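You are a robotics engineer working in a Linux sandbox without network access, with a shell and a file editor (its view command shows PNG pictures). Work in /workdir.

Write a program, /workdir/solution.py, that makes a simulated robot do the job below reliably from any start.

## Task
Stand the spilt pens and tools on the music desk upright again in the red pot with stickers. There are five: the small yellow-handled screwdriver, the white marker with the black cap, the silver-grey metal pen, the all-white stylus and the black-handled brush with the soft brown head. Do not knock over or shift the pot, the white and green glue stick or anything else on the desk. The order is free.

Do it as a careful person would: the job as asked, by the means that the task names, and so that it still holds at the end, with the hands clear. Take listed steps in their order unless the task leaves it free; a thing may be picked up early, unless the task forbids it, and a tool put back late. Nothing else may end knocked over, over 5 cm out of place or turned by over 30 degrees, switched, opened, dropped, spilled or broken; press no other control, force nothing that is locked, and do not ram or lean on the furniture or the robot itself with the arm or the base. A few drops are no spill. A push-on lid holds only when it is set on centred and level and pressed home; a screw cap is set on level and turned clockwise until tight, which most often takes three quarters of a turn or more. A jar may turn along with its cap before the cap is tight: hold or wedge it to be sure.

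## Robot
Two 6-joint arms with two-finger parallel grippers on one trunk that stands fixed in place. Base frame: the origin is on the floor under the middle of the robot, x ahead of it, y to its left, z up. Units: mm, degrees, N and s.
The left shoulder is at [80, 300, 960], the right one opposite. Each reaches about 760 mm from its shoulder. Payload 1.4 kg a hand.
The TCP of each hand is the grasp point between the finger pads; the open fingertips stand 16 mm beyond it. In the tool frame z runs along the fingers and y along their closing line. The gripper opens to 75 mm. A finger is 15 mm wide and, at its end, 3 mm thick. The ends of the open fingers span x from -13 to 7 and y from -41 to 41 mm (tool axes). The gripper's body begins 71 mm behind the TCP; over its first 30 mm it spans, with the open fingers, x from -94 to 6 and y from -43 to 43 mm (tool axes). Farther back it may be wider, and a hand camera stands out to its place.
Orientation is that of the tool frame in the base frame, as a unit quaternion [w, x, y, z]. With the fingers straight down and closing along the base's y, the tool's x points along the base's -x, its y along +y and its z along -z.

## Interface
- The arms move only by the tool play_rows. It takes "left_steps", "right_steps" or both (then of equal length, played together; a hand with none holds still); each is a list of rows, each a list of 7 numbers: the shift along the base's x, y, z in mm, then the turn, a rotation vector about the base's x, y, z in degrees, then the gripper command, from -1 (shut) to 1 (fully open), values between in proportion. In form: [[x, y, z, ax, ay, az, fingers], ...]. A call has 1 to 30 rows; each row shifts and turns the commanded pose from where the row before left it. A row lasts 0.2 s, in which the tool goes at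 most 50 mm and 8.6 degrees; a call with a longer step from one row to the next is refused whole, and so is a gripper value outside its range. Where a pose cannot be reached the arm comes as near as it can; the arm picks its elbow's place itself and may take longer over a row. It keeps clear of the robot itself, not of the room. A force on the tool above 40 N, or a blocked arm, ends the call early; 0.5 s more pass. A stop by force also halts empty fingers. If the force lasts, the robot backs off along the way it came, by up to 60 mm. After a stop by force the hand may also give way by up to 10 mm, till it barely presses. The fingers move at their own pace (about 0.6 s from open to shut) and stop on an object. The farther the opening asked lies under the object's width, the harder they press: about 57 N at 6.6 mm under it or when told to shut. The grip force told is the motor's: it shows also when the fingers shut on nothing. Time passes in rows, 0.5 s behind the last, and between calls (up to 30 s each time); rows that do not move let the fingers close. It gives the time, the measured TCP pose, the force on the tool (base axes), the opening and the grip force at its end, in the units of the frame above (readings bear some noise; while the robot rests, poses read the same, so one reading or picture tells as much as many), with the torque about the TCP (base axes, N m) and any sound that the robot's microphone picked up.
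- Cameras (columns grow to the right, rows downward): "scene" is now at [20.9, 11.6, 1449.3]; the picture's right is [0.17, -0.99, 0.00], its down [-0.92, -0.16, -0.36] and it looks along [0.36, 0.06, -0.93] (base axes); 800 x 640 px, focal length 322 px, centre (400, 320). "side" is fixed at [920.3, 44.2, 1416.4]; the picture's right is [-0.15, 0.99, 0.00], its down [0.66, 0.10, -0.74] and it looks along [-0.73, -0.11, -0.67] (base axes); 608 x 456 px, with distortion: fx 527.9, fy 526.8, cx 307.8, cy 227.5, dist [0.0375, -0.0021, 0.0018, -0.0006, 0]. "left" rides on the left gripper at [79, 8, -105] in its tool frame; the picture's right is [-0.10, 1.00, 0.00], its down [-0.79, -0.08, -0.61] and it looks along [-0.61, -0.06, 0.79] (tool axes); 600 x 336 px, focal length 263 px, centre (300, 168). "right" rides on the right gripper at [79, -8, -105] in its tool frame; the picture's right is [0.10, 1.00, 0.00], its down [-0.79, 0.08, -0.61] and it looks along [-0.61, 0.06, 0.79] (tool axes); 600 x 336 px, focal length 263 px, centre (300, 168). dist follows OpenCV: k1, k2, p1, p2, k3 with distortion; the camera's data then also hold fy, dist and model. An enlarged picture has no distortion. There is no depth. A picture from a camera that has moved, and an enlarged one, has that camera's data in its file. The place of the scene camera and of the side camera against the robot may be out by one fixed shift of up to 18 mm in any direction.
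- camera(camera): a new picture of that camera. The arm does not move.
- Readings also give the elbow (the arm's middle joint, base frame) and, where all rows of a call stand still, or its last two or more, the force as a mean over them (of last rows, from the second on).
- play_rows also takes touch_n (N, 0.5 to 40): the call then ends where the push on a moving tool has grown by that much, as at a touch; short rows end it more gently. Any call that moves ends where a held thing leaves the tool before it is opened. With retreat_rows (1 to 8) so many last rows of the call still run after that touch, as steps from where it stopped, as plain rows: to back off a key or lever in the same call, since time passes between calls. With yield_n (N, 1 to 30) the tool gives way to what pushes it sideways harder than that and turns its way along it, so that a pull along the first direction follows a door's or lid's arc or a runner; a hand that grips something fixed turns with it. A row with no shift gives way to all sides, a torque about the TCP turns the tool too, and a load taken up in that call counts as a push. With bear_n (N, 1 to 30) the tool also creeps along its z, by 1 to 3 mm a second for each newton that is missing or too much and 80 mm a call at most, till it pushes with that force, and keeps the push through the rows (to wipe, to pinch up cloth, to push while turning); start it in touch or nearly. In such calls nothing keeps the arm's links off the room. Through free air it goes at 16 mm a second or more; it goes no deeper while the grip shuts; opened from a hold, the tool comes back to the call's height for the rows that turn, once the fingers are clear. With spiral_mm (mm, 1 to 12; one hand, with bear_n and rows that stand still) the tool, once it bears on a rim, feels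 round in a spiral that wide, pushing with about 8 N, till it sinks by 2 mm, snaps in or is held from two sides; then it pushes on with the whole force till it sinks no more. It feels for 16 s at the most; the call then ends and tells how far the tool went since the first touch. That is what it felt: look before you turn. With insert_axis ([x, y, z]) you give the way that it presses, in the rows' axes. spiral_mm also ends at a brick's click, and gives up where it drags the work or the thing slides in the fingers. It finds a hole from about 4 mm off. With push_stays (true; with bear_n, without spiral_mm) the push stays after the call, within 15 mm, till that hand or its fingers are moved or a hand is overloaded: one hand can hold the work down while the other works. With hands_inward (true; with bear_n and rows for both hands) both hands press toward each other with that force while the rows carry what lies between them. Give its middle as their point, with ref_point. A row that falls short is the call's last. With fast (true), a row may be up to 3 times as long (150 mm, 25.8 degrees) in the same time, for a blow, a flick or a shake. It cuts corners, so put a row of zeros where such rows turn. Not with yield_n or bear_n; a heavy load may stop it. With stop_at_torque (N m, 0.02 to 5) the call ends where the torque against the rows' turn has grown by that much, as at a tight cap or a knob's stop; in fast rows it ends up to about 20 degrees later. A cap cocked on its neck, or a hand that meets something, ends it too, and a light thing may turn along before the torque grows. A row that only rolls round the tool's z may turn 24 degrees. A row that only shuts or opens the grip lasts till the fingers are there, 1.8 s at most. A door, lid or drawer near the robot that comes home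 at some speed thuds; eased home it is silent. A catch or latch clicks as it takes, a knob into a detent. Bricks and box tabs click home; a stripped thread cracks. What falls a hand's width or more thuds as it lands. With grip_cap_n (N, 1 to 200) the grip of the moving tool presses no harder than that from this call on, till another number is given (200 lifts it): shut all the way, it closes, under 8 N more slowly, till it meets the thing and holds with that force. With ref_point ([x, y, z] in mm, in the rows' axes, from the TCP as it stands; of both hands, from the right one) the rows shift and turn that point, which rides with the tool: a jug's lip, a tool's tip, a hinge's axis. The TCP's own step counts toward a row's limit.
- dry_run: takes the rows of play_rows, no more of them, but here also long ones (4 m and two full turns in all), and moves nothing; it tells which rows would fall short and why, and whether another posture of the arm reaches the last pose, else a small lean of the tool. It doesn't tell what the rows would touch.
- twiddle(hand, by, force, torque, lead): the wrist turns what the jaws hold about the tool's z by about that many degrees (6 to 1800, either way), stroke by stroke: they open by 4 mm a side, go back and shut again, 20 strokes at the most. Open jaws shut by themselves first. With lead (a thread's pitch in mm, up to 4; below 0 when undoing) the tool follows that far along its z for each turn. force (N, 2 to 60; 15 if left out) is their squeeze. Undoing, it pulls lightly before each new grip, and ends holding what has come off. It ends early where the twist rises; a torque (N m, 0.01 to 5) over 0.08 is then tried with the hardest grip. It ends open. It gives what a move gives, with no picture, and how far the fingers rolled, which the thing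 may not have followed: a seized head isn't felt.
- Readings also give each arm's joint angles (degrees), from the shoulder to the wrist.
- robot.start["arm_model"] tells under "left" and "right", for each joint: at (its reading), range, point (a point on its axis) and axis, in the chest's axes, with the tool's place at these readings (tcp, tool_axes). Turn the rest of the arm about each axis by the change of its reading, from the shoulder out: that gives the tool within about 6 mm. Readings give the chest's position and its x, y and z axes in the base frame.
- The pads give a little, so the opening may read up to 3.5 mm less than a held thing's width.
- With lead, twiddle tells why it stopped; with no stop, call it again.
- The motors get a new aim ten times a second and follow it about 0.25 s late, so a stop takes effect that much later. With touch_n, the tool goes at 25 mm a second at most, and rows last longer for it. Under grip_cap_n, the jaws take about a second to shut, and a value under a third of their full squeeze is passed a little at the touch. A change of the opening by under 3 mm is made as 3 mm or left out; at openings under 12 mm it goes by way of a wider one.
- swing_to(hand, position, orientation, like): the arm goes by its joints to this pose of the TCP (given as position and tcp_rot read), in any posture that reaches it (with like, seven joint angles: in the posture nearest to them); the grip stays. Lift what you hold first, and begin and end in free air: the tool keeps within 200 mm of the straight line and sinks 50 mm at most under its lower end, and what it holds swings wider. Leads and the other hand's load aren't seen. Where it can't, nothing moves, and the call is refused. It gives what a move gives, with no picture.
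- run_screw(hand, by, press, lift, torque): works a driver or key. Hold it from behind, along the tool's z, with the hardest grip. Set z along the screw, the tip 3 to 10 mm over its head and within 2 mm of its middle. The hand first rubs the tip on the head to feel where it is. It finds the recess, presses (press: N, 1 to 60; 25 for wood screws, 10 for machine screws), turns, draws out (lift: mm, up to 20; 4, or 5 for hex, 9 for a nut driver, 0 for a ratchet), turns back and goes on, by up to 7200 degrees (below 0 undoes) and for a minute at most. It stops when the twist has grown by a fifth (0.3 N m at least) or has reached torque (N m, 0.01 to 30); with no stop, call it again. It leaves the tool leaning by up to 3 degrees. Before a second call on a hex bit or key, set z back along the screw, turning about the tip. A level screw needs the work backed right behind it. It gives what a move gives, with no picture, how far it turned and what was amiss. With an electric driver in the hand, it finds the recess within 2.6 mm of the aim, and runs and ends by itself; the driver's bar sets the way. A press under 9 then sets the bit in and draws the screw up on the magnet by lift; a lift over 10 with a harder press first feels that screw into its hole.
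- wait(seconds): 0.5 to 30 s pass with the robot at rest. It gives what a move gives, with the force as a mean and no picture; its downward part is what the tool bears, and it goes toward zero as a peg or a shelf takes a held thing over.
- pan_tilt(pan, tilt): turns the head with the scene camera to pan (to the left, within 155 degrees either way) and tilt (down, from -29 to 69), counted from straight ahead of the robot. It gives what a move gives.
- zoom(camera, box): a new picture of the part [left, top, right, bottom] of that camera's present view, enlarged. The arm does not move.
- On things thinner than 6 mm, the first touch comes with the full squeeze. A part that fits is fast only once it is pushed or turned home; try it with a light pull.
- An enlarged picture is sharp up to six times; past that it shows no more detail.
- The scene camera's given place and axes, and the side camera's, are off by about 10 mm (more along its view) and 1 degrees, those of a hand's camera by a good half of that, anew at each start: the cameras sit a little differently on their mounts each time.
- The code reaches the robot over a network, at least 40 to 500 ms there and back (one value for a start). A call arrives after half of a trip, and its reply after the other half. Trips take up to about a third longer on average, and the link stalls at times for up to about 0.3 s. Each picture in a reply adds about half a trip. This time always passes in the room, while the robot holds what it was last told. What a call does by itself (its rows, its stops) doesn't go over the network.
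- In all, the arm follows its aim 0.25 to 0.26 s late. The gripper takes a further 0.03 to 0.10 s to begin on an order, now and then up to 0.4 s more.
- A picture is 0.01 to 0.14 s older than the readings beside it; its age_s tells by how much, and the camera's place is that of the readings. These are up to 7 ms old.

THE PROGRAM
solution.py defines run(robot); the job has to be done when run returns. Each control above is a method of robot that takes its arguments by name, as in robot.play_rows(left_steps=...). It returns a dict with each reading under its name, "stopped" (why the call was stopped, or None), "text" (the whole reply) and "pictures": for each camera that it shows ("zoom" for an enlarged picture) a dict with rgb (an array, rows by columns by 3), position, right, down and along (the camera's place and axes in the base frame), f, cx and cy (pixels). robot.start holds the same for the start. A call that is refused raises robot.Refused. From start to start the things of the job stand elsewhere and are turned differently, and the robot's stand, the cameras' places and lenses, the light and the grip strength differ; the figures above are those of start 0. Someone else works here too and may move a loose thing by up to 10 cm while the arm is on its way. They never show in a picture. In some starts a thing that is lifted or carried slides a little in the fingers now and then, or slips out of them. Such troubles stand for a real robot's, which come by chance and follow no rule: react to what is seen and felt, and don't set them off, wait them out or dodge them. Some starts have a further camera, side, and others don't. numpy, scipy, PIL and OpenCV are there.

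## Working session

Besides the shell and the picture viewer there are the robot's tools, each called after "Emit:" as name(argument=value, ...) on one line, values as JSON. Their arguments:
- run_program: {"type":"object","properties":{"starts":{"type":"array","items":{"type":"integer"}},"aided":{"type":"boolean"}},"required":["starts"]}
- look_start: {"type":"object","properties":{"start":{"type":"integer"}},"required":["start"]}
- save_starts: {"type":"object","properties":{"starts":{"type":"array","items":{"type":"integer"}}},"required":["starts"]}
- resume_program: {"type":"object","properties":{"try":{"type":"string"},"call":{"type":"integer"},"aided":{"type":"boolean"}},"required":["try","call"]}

Start 0 reads:
time_s: 0.0
left_position: [394.4, 300.2, 887.5]
left_tcp_rot: [-0.005, 0.004, 1.0, 0.005]
left_wrist_force: [0.2, -0.2, -0.2]
left_wrist_torque: [0.07, 0.0, -0.02]
left_finger_gap: 75.0
left_finger_force: 0.1
left_joint angles: [0.3, 26.6, 0.0, 93.0, 61.0, 90.6, -0.2]
left_elbow: [198.1, 299.0, 1196.0]
right_position: [395.4, -300.4, 884.8]
right_tcp_rot: [-0.003, 0.0, 1.0, 0.003]
right_wrist_force: [0.6, 0.3, -0.5]
right_wrist_torque: [0.04, -0.01, 0.03]
right_finger_gap: 75.0
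right_finger_force: 0.2
right_joint angles: [-0.2, 26.8, 0.0, 93.3, 60.3, 89.7, -0.2]
right_elbow: [198.9, -300.9, 1195.8]
chest position: [0.0, 0.1, 960.1]
chest axes: [[1.0, 0.0, 0.0], [0.0, 1.0, 0.0], [0.0, 0.0, 1.0]]
head pan, tilt: [9.8, 68.8]
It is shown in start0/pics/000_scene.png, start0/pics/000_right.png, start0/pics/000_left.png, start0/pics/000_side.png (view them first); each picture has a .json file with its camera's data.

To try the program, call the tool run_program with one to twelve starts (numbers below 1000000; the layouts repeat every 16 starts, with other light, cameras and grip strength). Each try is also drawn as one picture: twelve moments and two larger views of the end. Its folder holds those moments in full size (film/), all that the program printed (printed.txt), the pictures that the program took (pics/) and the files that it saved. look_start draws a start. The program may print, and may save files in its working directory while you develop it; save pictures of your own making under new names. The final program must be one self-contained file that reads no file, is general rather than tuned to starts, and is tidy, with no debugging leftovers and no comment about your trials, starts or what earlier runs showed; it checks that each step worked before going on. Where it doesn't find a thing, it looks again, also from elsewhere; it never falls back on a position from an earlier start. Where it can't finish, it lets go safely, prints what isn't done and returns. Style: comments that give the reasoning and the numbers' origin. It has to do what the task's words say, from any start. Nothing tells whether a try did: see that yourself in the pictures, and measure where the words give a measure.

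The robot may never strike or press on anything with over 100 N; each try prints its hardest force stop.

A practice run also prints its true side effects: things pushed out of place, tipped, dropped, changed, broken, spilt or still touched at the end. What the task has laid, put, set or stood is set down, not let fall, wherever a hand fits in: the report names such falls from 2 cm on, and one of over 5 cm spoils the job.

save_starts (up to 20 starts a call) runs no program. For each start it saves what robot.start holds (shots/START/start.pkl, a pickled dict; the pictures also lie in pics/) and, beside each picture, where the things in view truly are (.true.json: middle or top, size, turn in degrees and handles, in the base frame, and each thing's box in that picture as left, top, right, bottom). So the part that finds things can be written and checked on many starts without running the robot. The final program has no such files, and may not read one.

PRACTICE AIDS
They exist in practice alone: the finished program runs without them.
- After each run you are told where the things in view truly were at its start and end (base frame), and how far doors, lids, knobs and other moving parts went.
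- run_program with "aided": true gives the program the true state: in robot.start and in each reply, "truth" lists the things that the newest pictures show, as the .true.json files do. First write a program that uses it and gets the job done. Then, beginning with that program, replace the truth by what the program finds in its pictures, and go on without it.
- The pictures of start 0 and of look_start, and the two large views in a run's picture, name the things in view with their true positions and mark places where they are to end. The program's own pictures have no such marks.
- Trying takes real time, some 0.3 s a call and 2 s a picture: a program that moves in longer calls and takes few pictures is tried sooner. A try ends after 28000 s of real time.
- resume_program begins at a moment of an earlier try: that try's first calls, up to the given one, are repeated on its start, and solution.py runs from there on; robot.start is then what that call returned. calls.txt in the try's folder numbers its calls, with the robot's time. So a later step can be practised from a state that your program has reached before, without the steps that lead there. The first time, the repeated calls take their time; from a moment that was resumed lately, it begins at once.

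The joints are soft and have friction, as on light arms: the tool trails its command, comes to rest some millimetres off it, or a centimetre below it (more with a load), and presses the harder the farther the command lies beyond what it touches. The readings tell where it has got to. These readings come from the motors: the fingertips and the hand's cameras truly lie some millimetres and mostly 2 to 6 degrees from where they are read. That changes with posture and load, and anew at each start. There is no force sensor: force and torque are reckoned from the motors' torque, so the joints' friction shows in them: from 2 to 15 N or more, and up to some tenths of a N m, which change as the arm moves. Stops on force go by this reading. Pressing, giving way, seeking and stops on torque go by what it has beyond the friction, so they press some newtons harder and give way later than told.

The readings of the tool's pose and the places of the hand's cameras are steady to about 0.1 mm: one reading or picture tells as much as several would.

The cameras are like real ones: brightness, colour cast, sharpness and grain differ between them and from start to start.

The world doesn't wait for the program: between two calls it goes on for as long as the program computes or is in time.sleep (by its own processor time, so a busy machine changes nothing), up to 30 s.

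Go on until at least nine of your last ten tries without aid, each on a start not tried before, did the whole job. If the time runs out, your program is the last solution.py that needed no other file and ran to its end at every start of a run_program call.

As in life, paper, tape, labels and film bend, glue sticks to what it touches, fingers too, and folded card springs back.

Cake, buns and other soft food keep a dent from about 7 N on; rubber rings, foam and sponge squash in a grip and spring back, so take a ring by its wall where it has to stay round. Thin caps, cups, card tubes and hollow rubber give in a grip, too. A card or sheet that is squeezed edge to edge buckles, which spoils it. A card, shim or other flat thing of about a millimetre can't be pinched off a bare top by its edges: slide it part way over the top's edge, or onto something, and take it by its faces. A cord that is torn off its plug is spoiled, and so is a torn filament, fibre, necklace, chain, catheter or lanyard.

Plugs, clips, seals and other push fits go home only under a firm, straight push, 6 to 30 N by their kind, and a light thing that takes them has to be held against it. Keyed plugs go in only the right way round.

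```bash
cd /workdir; ls -laR . | head -50; cat start0/pics/*.json; nproc; python3 -V; python3 -c "import cv2, scipy, numpy; print(cv2.__version__, scipy.__version__, numpy.__version__)"; pip list 2>/dev/null
```

```text
.:
total 16
drwxr-xr-x  4 agent agent 4096 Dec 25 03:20 .
drwxr-xr-x 22 root  root  4096 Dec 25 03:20 ..
drwxr-xr-x  2 agent agent 4096 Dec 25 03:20 pics
drwxr-xr-x  3 agent agent 4096 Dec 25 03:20 start0

./pics:
total 8
drwxr-xr-x 2 agent agent 4096 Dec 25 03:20 .
drwxr-xr-x 4 agent agent 4096 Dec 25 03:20 ..

./start0:
total 12
drwxr-xr-x 3 agent agent 4096 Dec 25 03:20 .
drwxr-xr-x 4 agent agent 4096 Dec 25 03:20 ..
drwxr-xr-x 2 agent agent 4096 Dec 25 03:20 pics

./start0/pics:
total 1772
drwxr-xr-x 2 agent agent   4096 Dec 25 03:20 .
drwxr-xr-x 3 agent agent   4096 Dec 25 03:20 ..
-rw-r--r-- 1 agent agent    194 Jan  1  1970 000_left.json
-rw-r--r-- 1 agent agent 318883 Jan  1  1970 000_left.png
-rw-r--r-- 1 agent agent    195 Jan  1  1970 000_right.json
-rw-r--r-- 1 agent agent 266993 Jan  1  1970 000_right.png
-rw-r--r-- 1 agent agent    193 Jan  1  1970 000_scene.json
-rw-r--r-- 1 agent agent 736585 Jan  1  1970 000_scene.png
-rw-r--r-- 1 agent agent    272 Jan  1  1970 000_side.json
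-rw-r--r-- 1 agent agent 460422 Jan  1  1970 000_side.png
{"position": [317.5, 308.4, 993.5], "right": [0.1065, 0.9942, 0.0104], "down": [0.7924, -0.0912, 0.6031], "along": [0.6007, -0.056, -0.7976], "f": 263.3, "cx": 300.0, "cy": 168.0, "age_s": 0.02}{"position": [317.6, -308.3, 990.8], "right": [-0.0972, 0.9952, 0.0072], "down": [0.7906, 0.0729, 0.6079], "along": [0.6045, 0.0648, -0.794], "f": 263.3, "cx": 300.0, "cy": 168.0, "age_s": 0.039}{"position": [20.9, 11.6, 1449.3], "right": [0.1702, -0.9854, 0.0], "down": [-0.9184, -0.1587, -0.3624], "along": [0.3571, 0.0617, -0.932], "f": 322.5, "cx": 400.0, "cy": 320.0, "age_s": 0.033}{"position": [920.3, 44.2, 1416.4], "right": [-0.148, 0.989, 0.0], "down": [0.6633, 0.0993, -0.7417], "along": [-0.7336, -0.1098, -0.6707], "f": 527.9, "cx": 307.8, "cy": 227.5, "fy": 526.8, "dist": [0.0375, -0.0021, 0.0018, -0.0006, 0], "model": "radial", "age_s": 0.048}2
Python 3.13.15
4.12.0 1.16.1 2.3.5
```

View /workdir/start0/pics/000_scene.png

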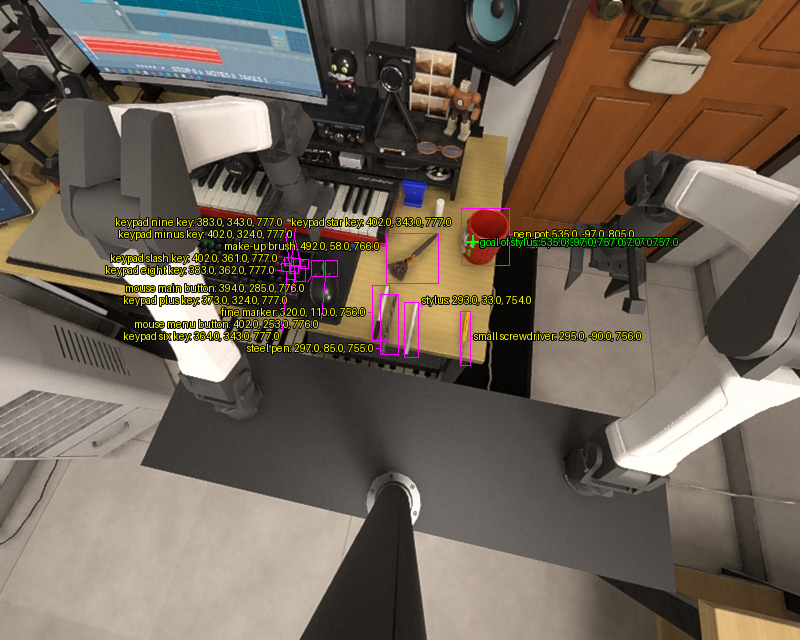

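View /workdir/start0/pics/000_right.png

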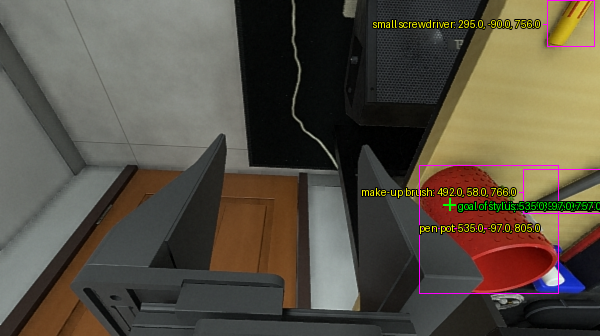

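View /workdir/start0/pics/000_left.png

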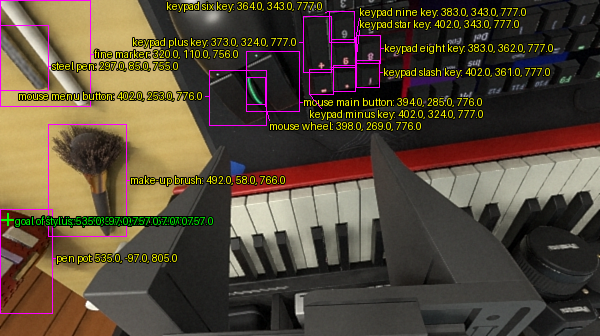

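View /workdir/start0/pics/000_side.png

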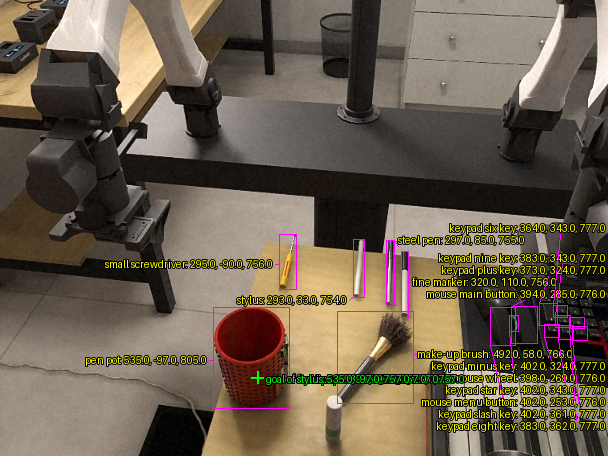

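Emit:
save_starts(starts=[0,1,2,3,4,5,6,7,8,9,10,11,12,13,14,15])

```text
shots/0: start.pkl, pics/000_scene.true.json, pics/000_right.true.json, pics/000_left.true.json, pics/000_side.true.json
shots/1: start.pkl, pics/000_scene.true.json, pics/000_right.true.json, pics/000_left.true.json, pics/000_side.true.json
shots/2: start.pkl, pics/000_scene.true.json, pics/000_right.true.json, pics/000_left.true.json, pics/000_side.true.json
shots/3: start.pkl, pics/000_scene.true.json, pics/000_right.true.json, pics/000_left.true.json, pics/000_side.true.json
shots/4: start.pkl, pics/000_scene.true.json, pics/000_right.true.json, pics/000_left.true.json, pics/000_side.true.json
shots/5: start.pkl, pics/000_scene.true.json, pics/000_right.true.json, pics/000_left.true.json, pics/000_side.true.json
shots/6: start.pkl, pics/000_scene.true.json, pics/000_right.true.json, pics/000_left.true.json, pics/000_side.true.json
shots/7: start.pkl, pics/000_scene.true.json, pics/000_right.true.json, pics/000_left.true.json, pics/000_side.true.json
shots/8: start.pkl, pics/000_scene.true.json, pics/000_right.true.json, pics/000_left.true.json, pics/000_side.true.json
shots/9: start.pkl, pics/000_scene.true.json, pics/000_right.true.json, pics/000_left.true.json, pics/000_side.true.json
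shots/10: start.pkl, pics/000_scene.true.json, pics/000_right.true.json, pics/000_left.true.json, pics/000_side.true.json
shots/11: start.pkl, pics/000_scene.true.json, pics/000_right.true.json, pics/000_left.true.json, pics/000_side.true.json
shots/12: start.pkl, pics/000_scene.true.json, pics/000_right.true.json, pics/000_left.true.json, pics/000_side.true.json
shots/13: start.pkl, pics/000_scene.true.json, pics/000_right.true.json, pics/000_left.true.json, pics/000_side.true.json
shots/14: start.pkl, pics/000_scene.true.json, pics/000_right.true.json, pics/000_left.true.json, pics/000_side.true.json
shots/15: start.pkl, pics/000_scene.true.json, pics/000_right.true.json, pics/000_left.true.json, pics/000_side.true.json
```

```bash
cd /workdir; ls shots/0 shots/0/pics; cat shots/0/pics/000_scene.true.json; echo; python3 -c "
import pickle
d=pickle.load(open('shots/0/start.pkl','rb'))
for k,v in d.items():
    if k=='pictures':
        for c,p in v.items(): print(c,{a:(b if a!='rgb' else b.shape) for a,b in p.items()})
    else: print(k,':',v)
"
```

```text
shots/0:
pics
start.pkl

shots/0/pics:
000_left.json
000_left.png
000_left.true.json
000_right.json
000_right.png
000_right.true.json
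000_scene.json
000_scene.png
000_scene.true.json
000_side.json
000_side.png
000_side.true.json
{"time_s": 0.0, "things": [{"name": "make-up brush", "centre": [492.0, 58.0, 766.0], "size": [173.0, 31.0, 31.0], "yaw": 150.0, "tilt": 0, "foot_top_z": [750.0, 781.0], "box": [386, 233, 438, 283]}, {"name": "pen pot", "centre": [535.0, -97.0, 805.0], "size": [90.0, 88.0, 110.0], "yaw": -162.0, "tilt": 0, "foot_top_z": [750.0, 860.0], "box": [461, 208, 509, 265]}, {"name": "small screwdriver", "centre": [295.0, -90.0, 756.0], "size": [12.0, 12.0, 130.0], "yaw": -90.0, "tilt": 90, "foot_top_z": [750.0, 762.0], "box": [460, 311, 470, 365]}, {"name": "fine marker", "centre": [320.0, 110.0, 756.0], "size": [12.0, 12.0, 140.0], "yaw": -90.0, "tilt": 90, "foot_top_z": [749.0, 762.0], "box": [372, 285, 389, 340]}, {"name": "steel pen", "centre": [297.0, 85.0, 755.0], "size": [10.0, 10.0, 147.0], "yaw": -90.0, "tilt": 90, "foot_top_z": [750.0, 761.0], "box": [380, 294, 398, 354]}, {"name": "stylus", "centre": [293.0, 33.0, 754.0], "size": [9.0, 9.0, 135.0], "yaw": -90.0, "tilt": 90, "foot_top_z": [750.0, 759.0], "box": [404, 302, 418, 357]}, {"name": "mouse main button", "centre": [394.0, 285.0, 776.0], "handles": [[397.0, 285.0, 782.0]], "moves": "slides", "axis": [0.0, 0.0, -1.0], "now": -0.0, "shut_open": [0.0, 1.0], "box": [311, 260, 323, 276]}, {"name": "keypad minus key", "centre": [402.0, 324.0, 777.0], "handles": [[402.0, 324.0, 781.0]], "moves": "slides", "axis": [0.0, 0.0, -1.0], "now": -0.0, "shut_open": [0.0, 4.0], "box": [299, 259, 308, 268]}, {"name": "keypad plus key", "centre": [373.0, 324.0, 777.0], "handles": [[373.0, 324.0, 781.0]], "moves": "slides", "axis": [0.0, 0.0, -1.0], "now": -0.0, "shut_open": [0.0, 4.0], "box": [294, 266, 305, 281]}, {"name": "mouse wheel",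 "centre": [398.0, 269.0, 776.0], "moves": "turns", "axis": [0.24, -0.97, 0.0], "pivot": [398.0, 269.0, 776.0], "now": -0.0, "shut_open": [0.0, 360.0]}, {"name": "keypad star key", "centre": [402.0, 343.0, 777.0], "handles": [[402.0, 343.0, 781.0]], "moves": "slides", "axis": [0.0, 0.0, -1.0], "now": -0.0, "shut_open": [0.0, 4.0], "box": [291, 258, 300, 266]}, {"name": "keypad nine key", "centre": [383.0, 343.0, 777.0], "handles": [[383.0, 343.0, 781.0]], "moves": "slides", "axis": [0.0, 0.0, -1.0], "now": -0.0, "shut_open": [0.0, 4.0], "box": [289, 265, 298, 273]}, {"name": "mouse menu button", "centre": [402.0, 253.0, 776.0], "handles": [[405.0, 254.0, 782.0]], "moves": "slides", "axis": [0.0, 0.0, -1.0], "now": -0.0, "shut_open": [0.0, 1.0], "box": [325, 260, 337, 276]}, {"name": "keypad six key", "centre": [364.0, 343.0, 777.0], "handles": [[364.0, 343.0, 781.0]], "moves": "slides", "axis": [0.0, 0.0, -1.0], "now": -0.0, "shut_open": [0.0, 4.0], "box": [286, 271, 295, 279]}, {"name": "keypad slash key", "centre": [402.0, 361.0, 777.0], "handles": [[402.0, 361.0, 781.0]], "moves": "slides", "axis": [0.0, 0.0, -1.0], "now": -0.0, "shut_open": [0.0, 4.0], "box": [284, 257, 293, 265]}, {"name": "keypad eight key", "centre": [383.0, 362.0, 777.0], "handles": [[383.0, 362.0, 781.0]], "moves": "slides", "axis": [0.0, 0.0, -1.0], "now": -0.0, "shut_open": [0.0, 4.0], "box": [281, 263, 290, 271]}]}
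stopped : None
text : time_s: 0.0
left_position: [394.4, 300.2, 887.5]
left_tcp_rot: [-0.005, 0.004, 1.0, 0.005]
left_wrist_force: [0.2, -0.2, -0.2]
left_wrist_torque: [0.07, 0.0, -0.02]
left_finger_gap: 75.0
left_finger_force: 0.1
left_joint angles: [0.3, 26.6, 0.0, 93.0, 61.0, 90.6, -0.2]
left_elbow: [198.1, 299.0, 1196.0]
right_position: [395.4, -300.4, 884.8]
right_tcp_rot: [-0.003, 0.0, 1.0, 0.003]
right_wrist_force: [0.6, 0.3, -0.5]
right_wrist_torque: [0.04, -0.01, 0.03]
right_finger_gap: 75.0
right_finger_force: 0.2
right_joint angles: [-0.2, 26.8, 0.0, 93.3, 60.3, 89.7, -0.2]
right_elbow: [198.9, -300.9, 1195.8]
chest position: [0.0, 0.1, 960.1]
chest axes: [[1.0, 0.0, 0.0], [0.0, 1.0, 0.0], [0.0, 0.0, 1.0]]
head pan, tilt: [9.8, 68.8]
time_s : 0.0
left_position : [394.4, 300.2, 887.5]
left_tcp_rot : [-0.005, 0.004, 1.0, 0.005]
left_wrist_force : [0.2, -0.2, -0.2]
left_wrist_torque : [0.07, 0.0, -0.02]
left_finger_gap : 75.0
left_finger_force : 0.1
left_joint angles : [0.3, 26.6, 0.0, 93.0, 61.0, 90.6, -0.2]
left_elbow : [198.1, 299.0, 1196.0]
right_position : [395.4, -300.4, 884.8]
right_tcp_rot : [-0.003, 0.0, 1.0, 0.003]
right_wrist_force : [0.6, 0.3, -0.5]
right_wrist_torque : [0.04, -0.01, 0.03]
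right_finger_gap : 75.0
right_finger_force : 0.2
right_joint angles : [-0.2, 26.8, 0.0, 93.3, 60.3, 89.7, -0.2]
right_elbow : [198.9, -300.9, 1195.8]
chest position : [0.0, 0.1, 960.1]
chest axes : [[1.0, 0.0, 0.0], [0.0, 1.0, 0.0], [0.0, 0.0, 1.0]]
head pan, tilt : [9.8, 68.8]
scene {'position': array([  20.9,   11.6, 1449.3]), 'right': array([ 0.1702, -0.9854,  0.    ]), 'down': array([-0.9184, -0.1587, -0.3624]), 'along': array([ 0.3571,  0.0617, -0.932 ]), 'f': 322.5, 'cx': 400.0, 'cy': 320.0, 'age_s': 0.033, 'rgb': (640, 800, 3)}
right {'position': array([ 317.6, -308.3,  990.8]), 'right': array([-0.0972,  0.9952,  0.0072]), 'down': array([0.7906, 0.0729, 0.6079]), 'along': array([ 0.6045,  0.0648, -0.794 ]), 'f': 263.3, 'cx': 300.0, 'cy': 168.0, 'age_s': 0.039, 'rgb': (336, 600, 3)}
left {'position': array([317.5, 308.4, 993.5]), 'right': array([0.1065, 0.9942, 0.0104]), 'down': array([ 0.7924, -0.0912,  0.6031]), 'along': array([ 0.6007, -0.056 , -0.7976]), 'f': 263.3, 'cx': 300.0, 'cy': 168.0, 'age_s': 0.02, 'rgb': (336, 600, 3)}
side {'position': array([ 920.3,   44.2, 1416.4]), 'right': array([-0.148,  0.989,  0.   ]), 'down': array([ 0.6633,  0.0993, -0.7417]), 'along': array([-0.7336, -0.1098, -0.6707]), 'f': 527.9, 'cx': 307.8, 'cy': 227.5, 'fy': 526.8, 'dist': array([ 0.0375, -0.0021,  0.0018, -0.0006,  0.    ]), 'model': 'radial', 'age_s': 0.048, 'rgb': (456, 608, 3)}
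arm_model : {'left': {'at': [0.3, 26.58, 0.0, 92.98, 61.04, 90.61, -0.18], 'range': [[-148.0, 173.0], [-88.0, 118.0], [0.0, 0.0], [2.0, 175.0], [-88.0, 88.0], [2.0, 178.0], [-118.0, 118.0]], 'point': [[60.0, 300.0, -40.9], [80.0, 299.9, 0.0], [80.0, 299.9, 0.0], [198.1, 299.3, 236.1], [440.8, 298.0, 167.4], [479.6, 297.8, 93.0], [439.7, 298.4, 58.1]], 'axis': [[0.0, 0.0, -1.0], [0.0052, 1.0, 0.0], [0.0, 0.0, 0.0], [0.0052, 1.0, 0.0], [0.0052, 1.0, 0.0], [0.9999, -0.0052, -0.0104], [0.0103, -0.0106, 0.9999]], 'slides': [False, False, False, False, False, False, False], 'tcp': [394.4, 300.2, -72.4], 'tool_axes': [[-0.9999, 0.0084, 0.0104], [0.0085, 0.9999, 0.0105], [-0.0103, 0.0106, -0.9999]]}, 'right': {'at': [-0.22, 26.77, 0.0, 93.29, 60.3, 89.67, -0.23], 'range': [[-148.0, 173.0], [-88.0, 118.0], [0.0, 0.0], [2.0, 175.0], [-88.0, 88.0], [2.0, 178.0], [-118.0, 118.0]], 'point': [[60.0, -300.0, -40.9], [80.0, -300.1, 0.0], [80.0, -300.1, 0.0], [198.9, -300.5, 235.7], [441.0, -301.4, 164.9], [480.1, -301.6, 90.6], [440.3, -301.2, 55.6]], 'axis': [[0.0, 0.0, 1.0], [0.0038, 1.0, 0.0], [0.0, 0.0, 0.0], [0.0038, 1.0, 0.0], [0.0038, 1.0, 0.0], [-1.0, 0.0038, 0.0063], [-0.0063, 0.0058, -1.0]], 'slides': [False, False, False, False, False, False, False], 'tcp': [395.5, -300.5, -75.1], 'tool_axes': [[-1.0, -0.0002, 0.0063], [-0.0001, 1.0, 0.0058], [-0.0063, 0.0058, -1.0]]}}
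```

```bash
cd /workdir; cat > t1.py <<'E'
import json,pickle,glob,sys
import numpy as np, cv2
for s in range(16):
    d=pickle.load(open(f'shots/{s}/start.pkl','rb'))
    th={}
    for f in glob.glob(f'shots/{s}/pics/*.true.json'):
        for t in json.load(open(f))['things']:
            if 'size' in t: th[t['name']]=t
    print(s, list(d['pictures']), d['left_position'], d['right_position'], d['head pan, tilt'], d['chest position'], d['pictures']['scene']['position'],d['pictures']['scene']['f'],d['pictures']['left']['f'],d['pictures']['right']['f'])
    for n,t in sorted(th.items()): print('    ',n,t['centre'],t['size'],t['yaw'],t['tilt'],t['foot_top_z'])
ims=[]
for s in range(16):
    d=pickle.load(open(f'shots/{s}/start.pkl','rb'))
    im=d['pictures']['scene']['rgb'][130:430,280:620]
    im=cv2.resize(im,None,fx=1.45,fy=1.45,interpolation=cv2.INTER_CUBIC)
    cv2.putText(im,str(s),(5,25),0,0.9,(0,255,0),2)
    ims.append(im)
M=np.vstack([np.hstack(ims[i*4:i*4+4]) for i in range(4)])
cv2.imwrite('m_scene.png',M[:,:,::-1])
E
python3 t1.py
```

```text
0 ['scene', 'right', 'left', 'side'] [394.4, 300.2, 887.5] [395.4, -300.4, 884.8] [9.8, 68.8] [0.0, 0.1, 960.1] [  20.9   11.6 1449.3] 322.5 263.3 263.3
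     fine marker [320.0, 110.0, 756.0] [12.0, 12.0, 140.0] -90.0 90 [749.0, 762.0]
     make-up brush [492.0, 58.0, 766.0] [173.0, 31.0, 31.0] 150.0 0 [750.0, 781.0]
     pen pot [535.0, -97.0, 805.0] [90.0, 88.0, 110.0] -162.0 0 [750.0, 860.0]
     small screwdriver [295.0, -90.0, 756.0] [12.0, 12.0, 130.0] -90.0 90 [750.0, 762.0]
     steel pen [297.0, 85.0, 755.0] [10.0, 10.0, 147.0] -90.0 90 [750.0, 761.0]
     stylus [293.0, 33.0, 754.0] [9.0, 9.0, 135.0] -90.0 90 [750.0, 759.0]
1 ['scene', 'right', 'left', 'side'] [396.7, 297.6, 884.8] [395.0, -300.2, 884.0] [12.3, 53.3] [0.0, -0.1, 960.0] [  45.5   20.  1471.3] 359.2 263.3 263.3
     computer mouse [656.0, 208.0, 772.0] [66.0, 123.0, 38.0] -121.0 0 [753.0, 791.0]
     fine marker [516.0, 134.0, 756.0] [12.0, 12.0, 140.0] -135.0 90 [749.0, 762.0]
     glue stick [651.0, -127.0, 780.0] [19.0, 19.0, 60.0] -135.0 0 [750.0, 810.0]
     glue stick cap [651.0, -127.0, 823.0] [20.0, 20.0, 26.0] -135.0 0 [810.0, 836.0]
     make-up brush [558.0, -35.0, 766.0] [173.0, 31.0, 31.0] 132.0 0 [750.0, 781.0]
     pen pot [532.0, -144.0, 805.0] [90.0, 88.0, 110.0] -148.0 0 [750.0, 860.0]
     small screwdriver [357.0, 11.0, 756.0] [12.0, 12.0, 130.0] -135.0 90 [750.0, 762.0]
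     steel pen [482.0, 133.0, 755.0] [10.0, 10.0, 147.0] -135.0 90 [750.0, 761.0]
     stylus [442.0, 99.0, 754.0] [9.0, 9.0, 135.0] -135.0 90 [750.0, 759.0]
2 ['scene', 'right', 'left', 'side'] [398.0, 303.4, 886.7] [398.1, -300.7, 884.8] [-15.3, 57.3] [-0.0, 0.1, 959.9] [  38.4  -23.1 1464.9] 332.3 263.3 263.3
     computer mouse [417.0, 311.0, 772.0] [66.0, 123.0, 38.0] -76.0 0 [753.0, 791.0]
     fine marker [370.0, 160.0, 756.0] [12.0, 12.0, 140.0] -90.0 90 [749.0, 762.0]
     make-up brush [506.0, 123.0, 766.0] [173.0, 31.0, 31.0] -83.0 0 [750.0, 781.0]
     pen pot [548.0, -41.0, 805.0] [90.0, 88.0, 110.0] -108.0 0 [750.0, 860.0]
     small screwdriver [345.0, -40.0, 756.0] [12.0, 12.0, 130.0] -90.0 90 [750.0, 762.0]
     steel pen [347.0, 135.0, 755.0] [10.0, 10.0, 147.0] -90.0 90 [750.0, 761.0]
     stylus [343.0, 83.0, 754.0] [9.0, 9.0, 135.0] -90.0 90 [750.0, 759.0]
3 ['scene', 'right', 'left', 'side'] [396.7, 301.8, 886.0] [398.6, -302.8, 885.0] [-22.6, 68.1] [0.0, -0.0, 960.0] [  17.8  -26.5 1450. ] 315.1 263.3 263.3
     fine marker [270.0, 60.0, 756.0] [12.0, 12.0, 140.0] -90.0 90 [749.0, 762.0]
     make-up brush [491.0, 29.0, 766.0] [173.0, 31.0, 31.0] -169.0 0 [750.0, 781.0]
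     pen pot [381.0, -112.0, 805.0] [90.0, 88.0, 110.0] 158.0 0 [750.0, 860.0]
     small screwdriver [245.0, -140.0, 756.0] [12.0, 12.0, 130.0] -90.0 90 [750.0, 762.0]
     steel pen [247.0, 35.0, 755.0] [10.0, 10.0, 147.0] -90.0 90 [750.0, 761.0]
     stylus [243.0, -17.0, 754.0] [9.0, 9.0, 135.0] -90.0 90 [750.0, 759.0]
4 ['scene', 'right', 'left', 'side'] [397.3, 299.5, 884.7] [397.0, -299.2, 884.3] [7.1, 68.5] [-0.1, -0.1, 960.1] [  21.8    8.4 1449.6] 357.3 263.3 263.3
     fine marker [320.0, 110.0, 756.0] [12.0, 12.0, 140.0] -90.0 90 [749.0, 762.0]
     make-up brush [490.0, 80.0, 766.0] [173.0, 31.0, 31.0] -90.0 0 [750.0, 781.0]
     pen pot [462.0, -98.0, 805.0] [90.0, 88.0, 110.0] 84.0 0 [750.0, 860.0]
     small screwdriver [295.0, -90.0, 756.0] [12.0, 12.0, 130.0] -90.0 90 [750.0, 762.0]
     steel pen [297.0, 85.0, 755.0] [10.0, 10.0, 147.0] -90.0 90 [750.0, 761.0]
     stylus [293.0, 33.0, 754.0] [9.0, 9.0, 135.0] -90.0 90 [750.0, 759.0]
5 ['scene', 'right', 'left', 'side'] [397.7, 299.5, 885.2] [396.4, -303.5, 884.6] [-4.9, 55.0] [-0.3, 0.1, 959.9] [  44.8   -7.8 1468.6] 370.0 263.3 263.3
     fine marker [370.0, 110.0, 756.0] [12.0, 12.0, 140.0] -90.0 90 [749.0, 762.0]
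     make-up brush [499.0, 109.0, 766.0] [173.0, 31.0, 31.0] 81.0 0 [750.0, 781.0]
     pen pot [620.0, -73.0, 805.0] [90.0, 88.0, 110.0] 15.0 0 [750.0, 860.0]
     small screwdriver [345.0, -90.0, 756.0] [12.0, 12.0, 130.0] -90.0 90 [750.0, 762.0]
     steel pen [347.0, 85.0, 755.0] [10.0, 10.0, 147.0] -90.0 90 [750.0, 761.0]
     stylus [343.0, 33.0, 754.0] [9.0, 9.0, 135.0] -90.0 90 [750.0, 759.0]
6 ['scene', 'right', 'left', 'side'] [397.5, 302.9, 886.1] [397.8, -301.9, 884.9] [4.8, 65.2] [-0.0, 0.1, 960.1] [  28.1    6.2 1453.7] 307.4 263.3 263.3
     fine marker [320.0, 110.0, 756.0] [12.0, 12.0, 140.0] -90.0 90 [749.0, 762.0]
     make-up brush [525.0, 85.0, 766.0] [173.0, 31.0, 31.0] 170.0 0 [750.0, 781.0]
     pen pot [565.0, -102.0, 805.0] [90.0, 88.0, 110.0] 83.0 0 [750.0, 860.0]
     small screwdriver [295.0, -90.0, 756.0] [12.0, 12.0, 130.0] -90.0 90 [750.0, 762.0]
     steel pen [297.0, 85.0, 755.0] [10.0, 10.0, 147.0] -90.0 90 [750.0, 761.0]
     stylus [293.0, 33.0, 754.0] [9.0, 9.0, 135.0] -90.0 90 [750.0, 759.0]
7 ['scene', 'right', 'left', 'side'] [398.9, 298.6, 884.3] [393.9, -300.2, 883.8] [19.7, 68.8] [0.0, -0.1, 960.0] [  17.9   22.9 1449.4] 308.8 263.3 263.3
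     fine marker [320.0, 110.0, 756.0] [12.0, 12.0, 140.0] -90.0 90 [749.0, 762.0]
     make-up brush [435.0, 101.0, 766.0] [173.0, 31.0, 31.0] 91.0 0 [750.0, 781.0]
     pen pot [535.0, -67.0, 805.0] [90.0, 88.0, 110.0] 22.0 0 [750.0, 860.0]
     small screwdriver [295.0, -90.0, 756.0] [12.0, 12.0, 130.0] -90.0 90 [750.0, 762.0]
     steel pen [297.0, 85.0, 755.0] [10.0, 10.0, 147.0] -90.0 90 [750.0, 761.0]
     stylus [293.0, 33.0, 754.0] [9.0, 9.0, 135.0] -90.0 90 [750.0, 759.0]
8 ['scene', 'right', 'left', 'side'] [397.9, 300.0, 884.7] [397.9, -302.8, 884.4] [19.2, 59.1] [-0.0, 0.1, 959.9] [  33.9   27.9 1462.2] 353.1 263.3 263.3
     fine marker [320.0, 110.0, 756.0] [12.0, 12.0, 140.0] -90.0 90 [749.0, 762.0]
     make-up brush [432.0, -28.0, 766.0] [173.0, 31.0, 31.0] -98.0 0 [750.0, 781.0]
     pen pot [534.0, -64.0, 805.0] [90.0, 88.0, 110.0] 2.0 0 [750.0, 860.0]
     small screwdriver [295.0, -90.0, 756.0] [12.0, 12.0, 130.0] -90.0 90 [750.0, 762.0]
     steel pen [297.0, 85.0, 755.0] [10.0, 10.0, 147.0] -90.0 90 [750.0, 761.0]
     stylus [293.0, 33.0, 754.0] [9.0, 9.0, 135.0] -90.0 90 [750.0, 759.0]
9 ['scene', 'right', 'left', 'side'] [398.0, 299.9, 884.7] [396.4, -297.7, 884.3] [20.8, 68.8] [0.0, 0.1, 960.1] [  17.4   24.1 1449.4] 298.7 263.3 263.3
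     computer mouse [367.0, 311.0, 772.0] [66.0, 123.0, 38.0] -76.0 0 [753.0, 791.0]
     fine marker [320.0, 160.0, 756.0] [12.0, 12.0, 140.0] -90.0 90 [749.0, 762.0]
     make-up brush [487.0, 105.0, 766.0] [173.0, 31.0, 31.0] 151.0 0 [750.0, 781.0]
     pen pot [482.0, -48.0, 805.0] [90.0, 88.0, 110.0] -75.0 0 [750.0, 860.0]
     small screwdriver [295.0, -40.0, 756.0] [12.0, 12.0, 130.0] -90.0 90 [750.0, 762.0]
     steel pen [297.0, 135.0, 755.0] [10.0, 10.0, 147.0] -90.0 90 [750.0, 761.0]
     stylus [293.0, 83.0, 754.0] [9.0, 9.0, 135.0] -90.0 90 [750.0, 759.0]
10 ['scene', 'right', 'left', 'side'] [397.3, 297.1, 885.7] [397.6, -303.0, 885.0] [14.2, 57.5] [-0.1, -0.0, 960.2] [  38.6   21.5 1464.7] 410.8 263.3 263.3
     fine marker [320.0, 110.0, 756.0] [12.0, 12.0, 140.0] -90.0 90 [749.0, 762.0]
     make-up brush [477.0, 61.0, 766.0] [173.0, 31.0, 31.0] 172.0 0 [750.0, 781.0]
     pen pot [460.0, -94.0, 805.0] [90.0, 88.0, 110.0] -56.0 0 [750.0, 860.0]
     small screwdriver [295.0, -90.0, 756.0] [12.0, 12.0, 130.0] -90.0 90 [750.0, 762.0]
     steel pen [297.0, 85.0, 755.0] [10.0, 10.0, 147.0] -90.0 90 [750.0, 761.0]
     stylus [293.0, 33.0, 754.0] [9.0, 9.0, 135.0] -90.0 90 [750.0, 759.0]
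11 ['scene', 'right', 'left', 'side'] [398.9, 299.8, 885.7] [397.9, -299.7, 884.1] [5.8, 61.0] [-0.1, -0.1, 960.1] [  35.1    8.3 1459.5] 390.7 263.3 263.3
     computer mouse [367.0, 311.0, 772.0] [66.0, 123.0, 38.0] -76.0 0 [753.0, 791.0]
     fine marker [320.0, 160.0, 756.0] [12.0, 12.0, 140.0] -90.0 90 [749.0, 762.0]
     make-up brush [531.0, 126.0, 766.0] [173.0, 31.0, 31.0] 3.0 0 [750.0, 781.0]
     pen pot [496.0, -1.0, 805.0] [90.0, 88.0, 110.0] -141.0 0 [750.0, 860.0]
     small screwdriver [295.0, -40.0, 756.0] [12.0, 12.0, 130.0] -90.0 90 [750.0, 762.0]
     steel pen [297.0, 135.0, 755.0] [10.0, 10.0, 147.0] -90.0 90 [750.0, 761.0]
     stylus [293.0, 83.0, 754.0] [9.0, 9.0, 135.0] -90.0 90 [750.0, 759.0]
12 ['scene', 'right', 'left', 'side'] [398.3, 299.8, 884.3] [394.6, -299.6, 884.3] [-9.1, 55.5] [0.0, 0.1, 960.1] [  43.3  -14.3 1467.8] 385.2 263.3 263.3
     fine marker [320.0, 110.0, 756.0] [12.0, 12.0, 140.0] -90.0 90 [749.0, 762.0]
     make-up brush [516.0, 69.0, 766.0] [173.0, 31.0, 31.0] 176.0 0 [750.0, 781.0]
     pen pot [504.0, -91.0, 805.0] [90.0, 88.0, 110.0] -36.0 0 [750.0, 860.0]
     small screwdriver [295.0, -90.0, 756.0] [12.0, 12.0, 130.0] -90.0 90 [750.0, 762.0]
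     steel pen [297.0, 85.0, 755.0] [10.0, 10.0, 147.0] -90.0 90 [750.0, 761.0]
     stylus [293.0, 33.0, 754.0] [9.0, 9.0, 135.0] -90.0 90 [750.0, 759.0]
13 ['scene', 'right', 'left', 'side'] [398.3, 300.0, 885.9] [398.9, -299.8, 884.7] [11.7, 64.3] [0.2, -0.2, 959.9] [  28.4   15.5 1455. ] 370.0 263.3 263.3
     fine marker [320.0, 110.0, 756.0] [12.0, 12.0, 140.0] -90.0 90 [749.0, 762.0]
     make-up brush [490.0, 80.0, 766.0] [173.0, 31.0, 31.0] -90.0 0 [750.0, 781.0]
     pen pot [583.0, -57.0, 805.0] [90.0, 88.0, 110.0] 102.0 0 [750.0, 860.0]
     small screwdriver [295.0, -90.0, 756.0] [12.0, 12.0, 130.0] -90.0 90 [750.0, 762.0]
     steel pen [297.0, 85.0, 755.0] [10.0, 10.0, 147.0] -90.0 90 [750.0, 761.0]
     stylus [293.0, 33.0, 754.0] [9.0, 9.0, 135.0] -90.0 90 [750.0, 759.0]
14 ['scene', 'right', 'left', 'side'] [397.0, 301.0, 885.2] [397.2, -299.9, 884.4] [17.6, 55.6] [-0.1, 0.1, 959.8] [  39.9   27.2 1467.6] 326.0 263.3 263.3
     fine marker [370.0, 110.0, 756.0] [12.0, 12.0, 140.0] -90.0 90 [749.0, 762.0]
     make-up brush [551.0, 94.0, 766.0] [173.0, 31.0, 31.0] 10.0 0 [750.0, 781.0]
     pen pot [531.0, -83.0, 805.0] [90.0, 88.0, 110.0] -121.0 0 [750.0, 860.0]
     small screwdriver [345.0, -90.0, 756.0] [12.0, 12.0, 130.0] -90.0 90 [750.0, 762.0]
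     steel pen [347.0, 85.0, 755.0] [10.0, 10.0, 147.0] -90.0 90 [750.0, 761.0]
     stylus [343.0, 33.0, 754.0] [9.0, 9.0, 135.0] -90.0 90 [750.0, 759.0]
15 ['scene', 'right', 'left', 'side'] [397.7, 302.7, 885.6] [397.1, -301.9, 884.8] [-18.0, 64.0] [0.1, -0.2, 959.9] [  26.6  -23.6 1455.3] 333.3 263.3 263.3
     fine marker [320.0, 110.0, 756.0] [12.0, 12.0, 140.0] -90.0 90 [749.0, 762.0]
     make-up brush [388.0, -9.0, 766.0] [173.0, 31.0, 31.0] -6.0 0 [750.0, 781.0]
     pen pot [453.0, -104.0, 805.0] [90.0, 88.0, 110.0] -8.0 0 [750.0, 860.0]
     small screwdriver [295.0, -90.0, 756.0] [12.0, 12.0, 130.0] -90.0 90 [750.0, 762.0]
     steel pen [297.0, 85.0, 755.0] [10.0, 10.0, 147.0] -90.0 90 [750.0, 761.0]
     stylus [293.0, 33.0, 754.0] [9.0, 9.0, 135.0] -90.0 90 [750.0, 759.0]
```

View /workdir/m_scene.png

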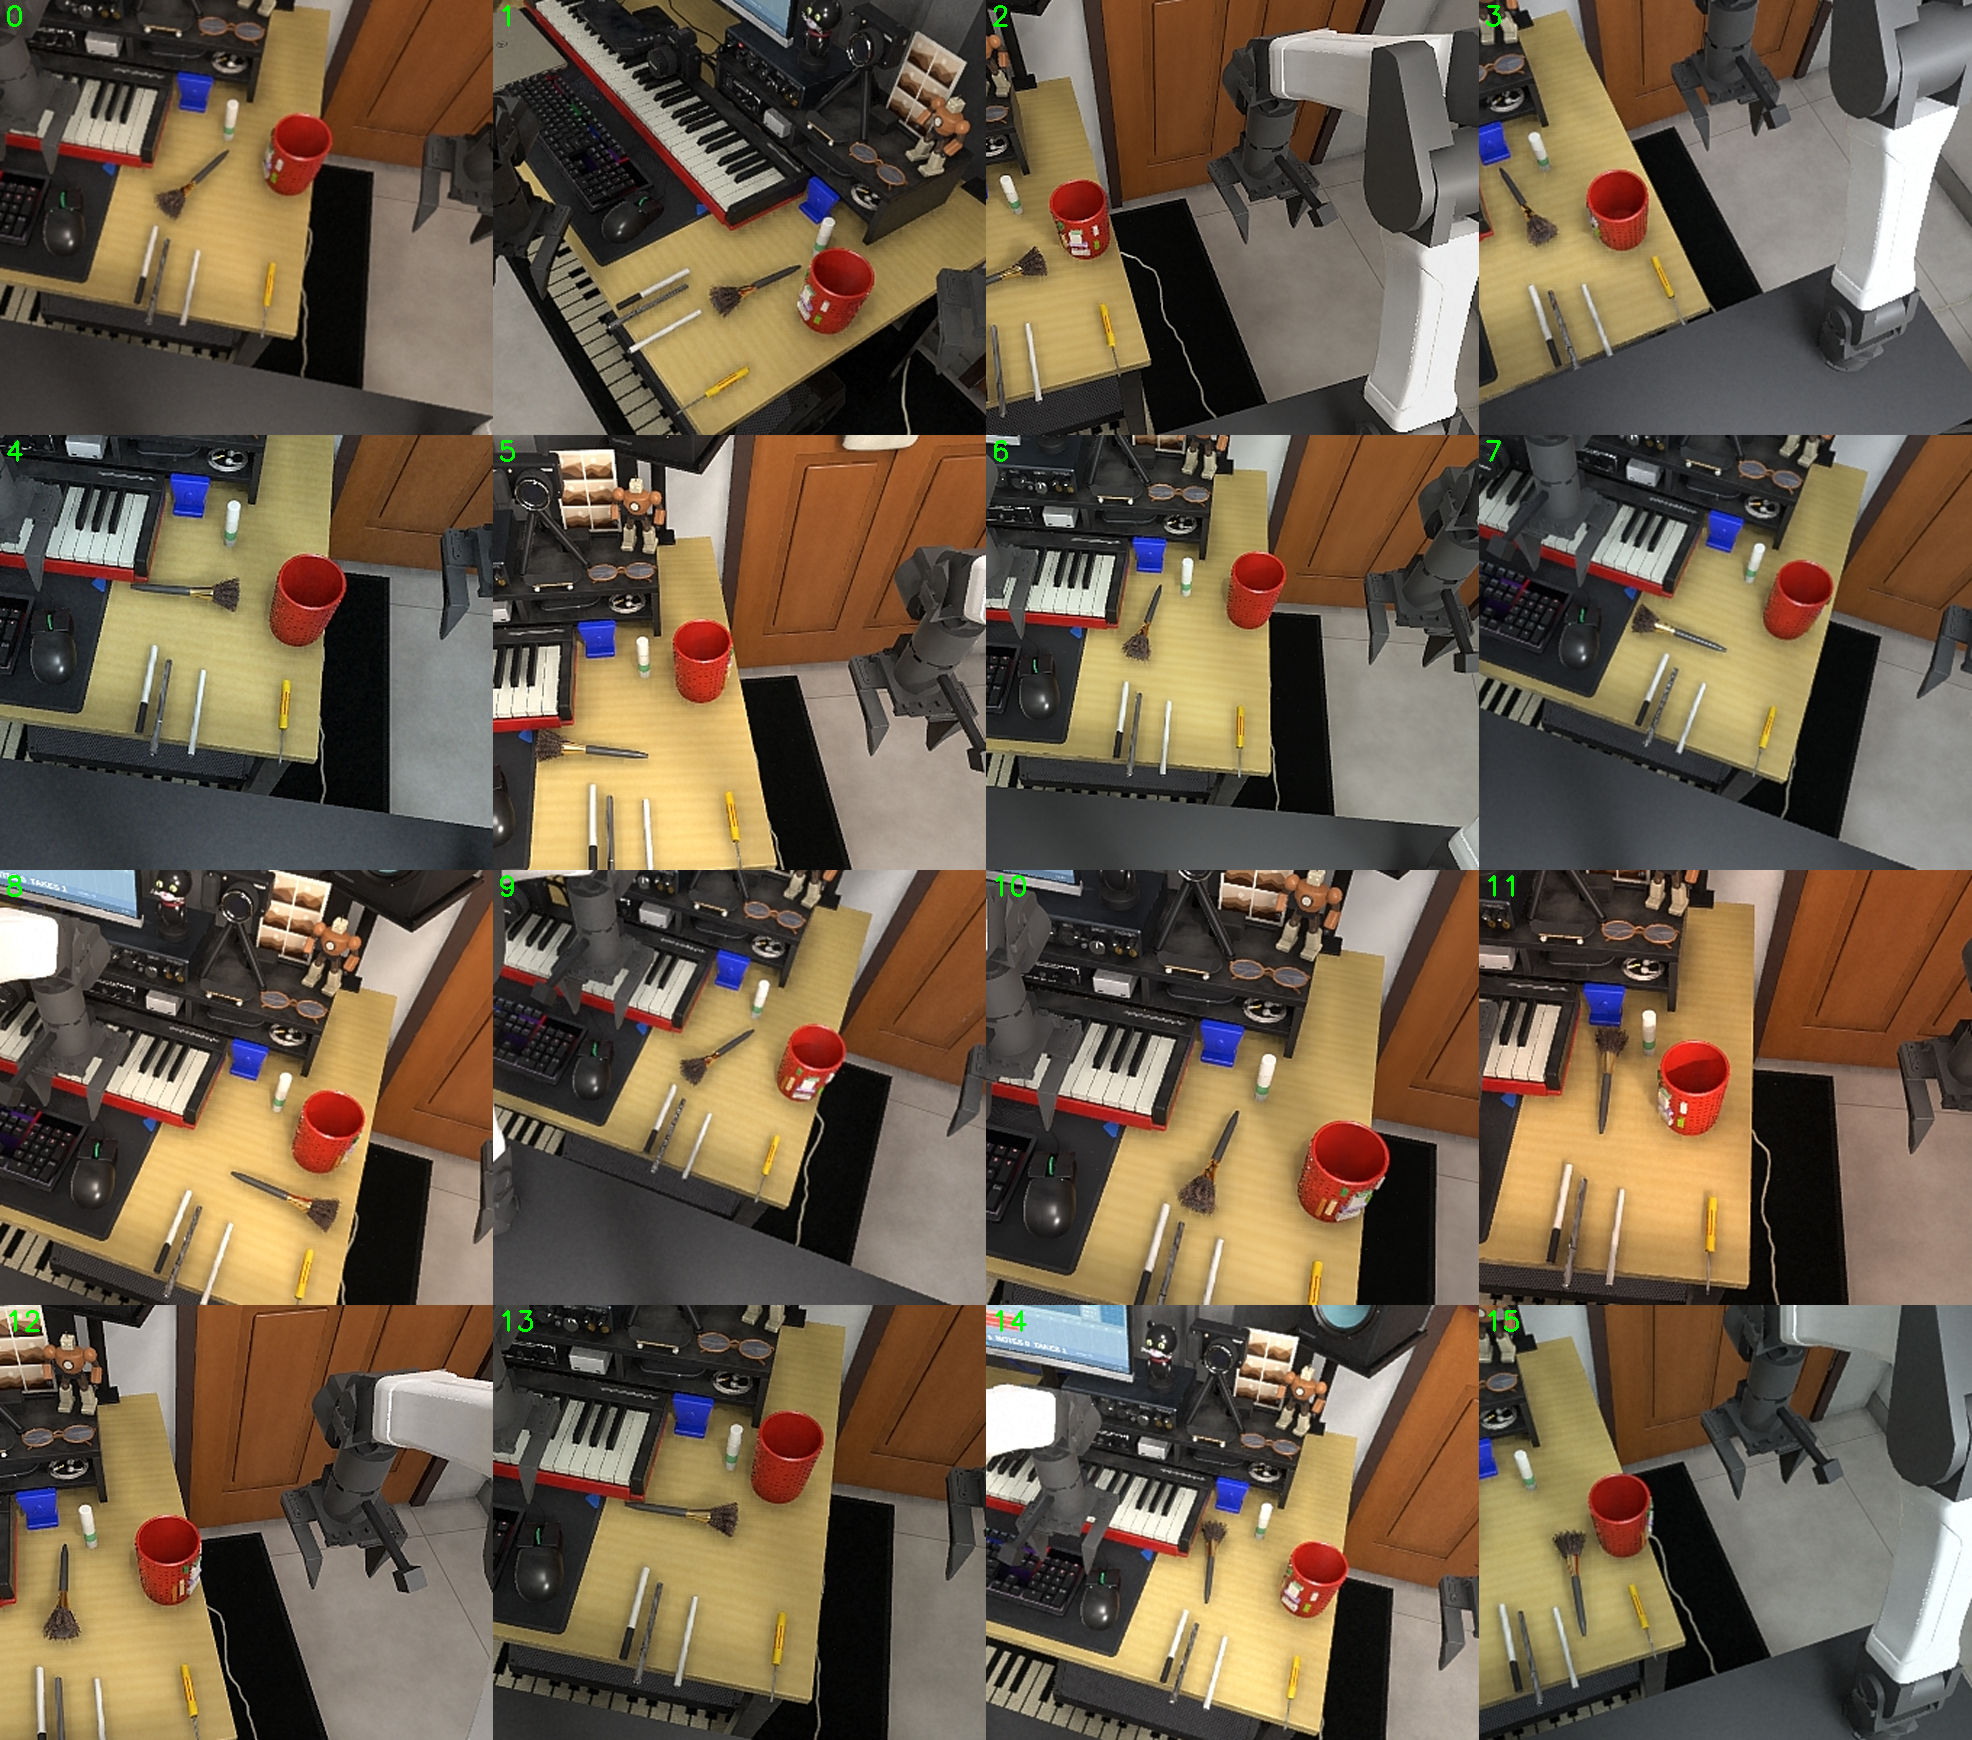

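Emit:
save_starts(starts=[16,17,18,19,20,21,22,23,24,25,26,27,28,29,30,31,33,49,65,81])

```text
shots/16: start.pkl, pics/000_scene.true.json, pics/000_right.true.json, pics/000_left.true.json, pics/000_side.true.json
shots/17: start.pkl, pics/000_scene.true.json, pics/000_right.true.json, pics/000_left.true.json, pics/000_side.true.json
shots/18: start.pkl, pics/000_scene.true.json, pics/000_right.true.json, pics/000_left.true.json, pics/000_side.true.json
shots/19: start.pkl, pics/000_scene.true.json, pics/000_right.true.json, pics/000_left.true.json, pics/000_side.true.json
shots/20: start.pkl, pics/000_scene.true.json, pics/000_right.true.json, pics/000_left.true.json, pics/000_side.true.json
shots/21: start.pkl, pics/000_scene.true.json, pics/000_right.true.json, pics/000_left.true.json, pics/000_side.true.json
shots/22: start.pkl, pics/000_scene.true.json, pics/000_right.true.json, pics/000_left.true.json, pics/000_side.true.json
shots/23: start.pkl, pics/000_scene.true.json, pics/000_right.true.json, pics/000_left.true.json, pics/000_side.true.json
shots/24: start.pkl, pics/000_scene.true.json, pics/000_right.true.json, pics/000_left.true.json, pics/000_side.true.json
shots/25: start.pkl, pics/000_scene.true.json, pics/000_right.true.json, pics/000_left.true.json, pics/000_side.true.json
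shots/26: start.pkl, pics/000_scene.true.json, pics/000_right.true.json, pics/000_left.true.json, pics/000_side.true.json
shots/27: start.pkl, pics/000_scene.true.json, pics/000_right.true.json, pics/000_left.true.json, pics/000_side.true.json
shots/28: start.pkl, pics/000_scene.true.json, pics/000_right.true.json, pics/000_left.true.json, pics/000_side.true.json
shots/29: start.pkl, pics/000_scene.true.json, pics/000_right.true.json, pics/000_left.true.json, pics/000_side.true.json
shots/30: start.pkl, pics/000_scene.true.json, pics/000_right.true.json, pics/000_left.true.json, pics/000_side.true.json
shots/31: start.pkl, pics/000_scene.true.json, pics/000_right.true.json, pics/000_left.true.json, pics/000_side.true.json
shots/33: start.pkl, pics/000_scene.true.json, pics/000_right.true.json, pics/000_left.true.json, pics/000_side.true.json
shots/49: start.pkl, pics/000_scene.true.json, pics/000_right.true.json, pics/000_left.true.json, pics/000_side.true.json
shots/65: start.pkl, pics/000_scene.true.json, pics/000_right.true.json, pics/000_left.true.json, pics/000_side.true.json
shots/81: start.pkl, pics/000_scene.true.json, pics/000_right.true.json, pics/000_left.true.json, pics/000_side.true.json
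```

Emit:
look_start(start=1)

```text
time_s: 0.0
left_position: [396.7, 297.6, 884.8]
left_tcp_rot: [0.0, 0.004, 1.0, -0.003]
left_wrist_force: [-1.2, 0.2, 0.3]
left_wrist_torque: [-0.03, 0.01, 0.04]
left_finger_gap: 75.0
left_finger_force: 0.0
left_joint angles: [0.2, 26.6, 0.0, 93.4, 59.9, 89.6, -0.3]
left_elbow: [198.1, 298.9, 1196.1]
right_position: [395.0, -300.2, 884.0]
right_tcp_rot: [-0.004, -0.003, 1.0, -0.004]
right_wrist_force: [0.8, -0.8, 0.3]
right_wrist_torque: [-0.02, 0.0, 0.02]
right_finger_gap: 75.0
right_finger_force: 0.1
right_joint angles: [0.2, 26.9, 0.0, 93.4, 60.3, 90.4, -0.2]
right_elbow: [199.1, -299.0, 1196.0]
chest position: [0.0, -0.1, 960.0]
chest axes: [[1.0, 0.0, 0.0], [0.0, 1.0, 0.0], [0.0, 0.0, 1.0]]
head pan, tilt: [12.3, 53.3]
pictures: runs/003_start1/pics/000_scene.png, runs/003_start1/pics/000_right.png, runs/003_start1/pics/000_left.png, runs/003_start1/pics/000_side.png
```

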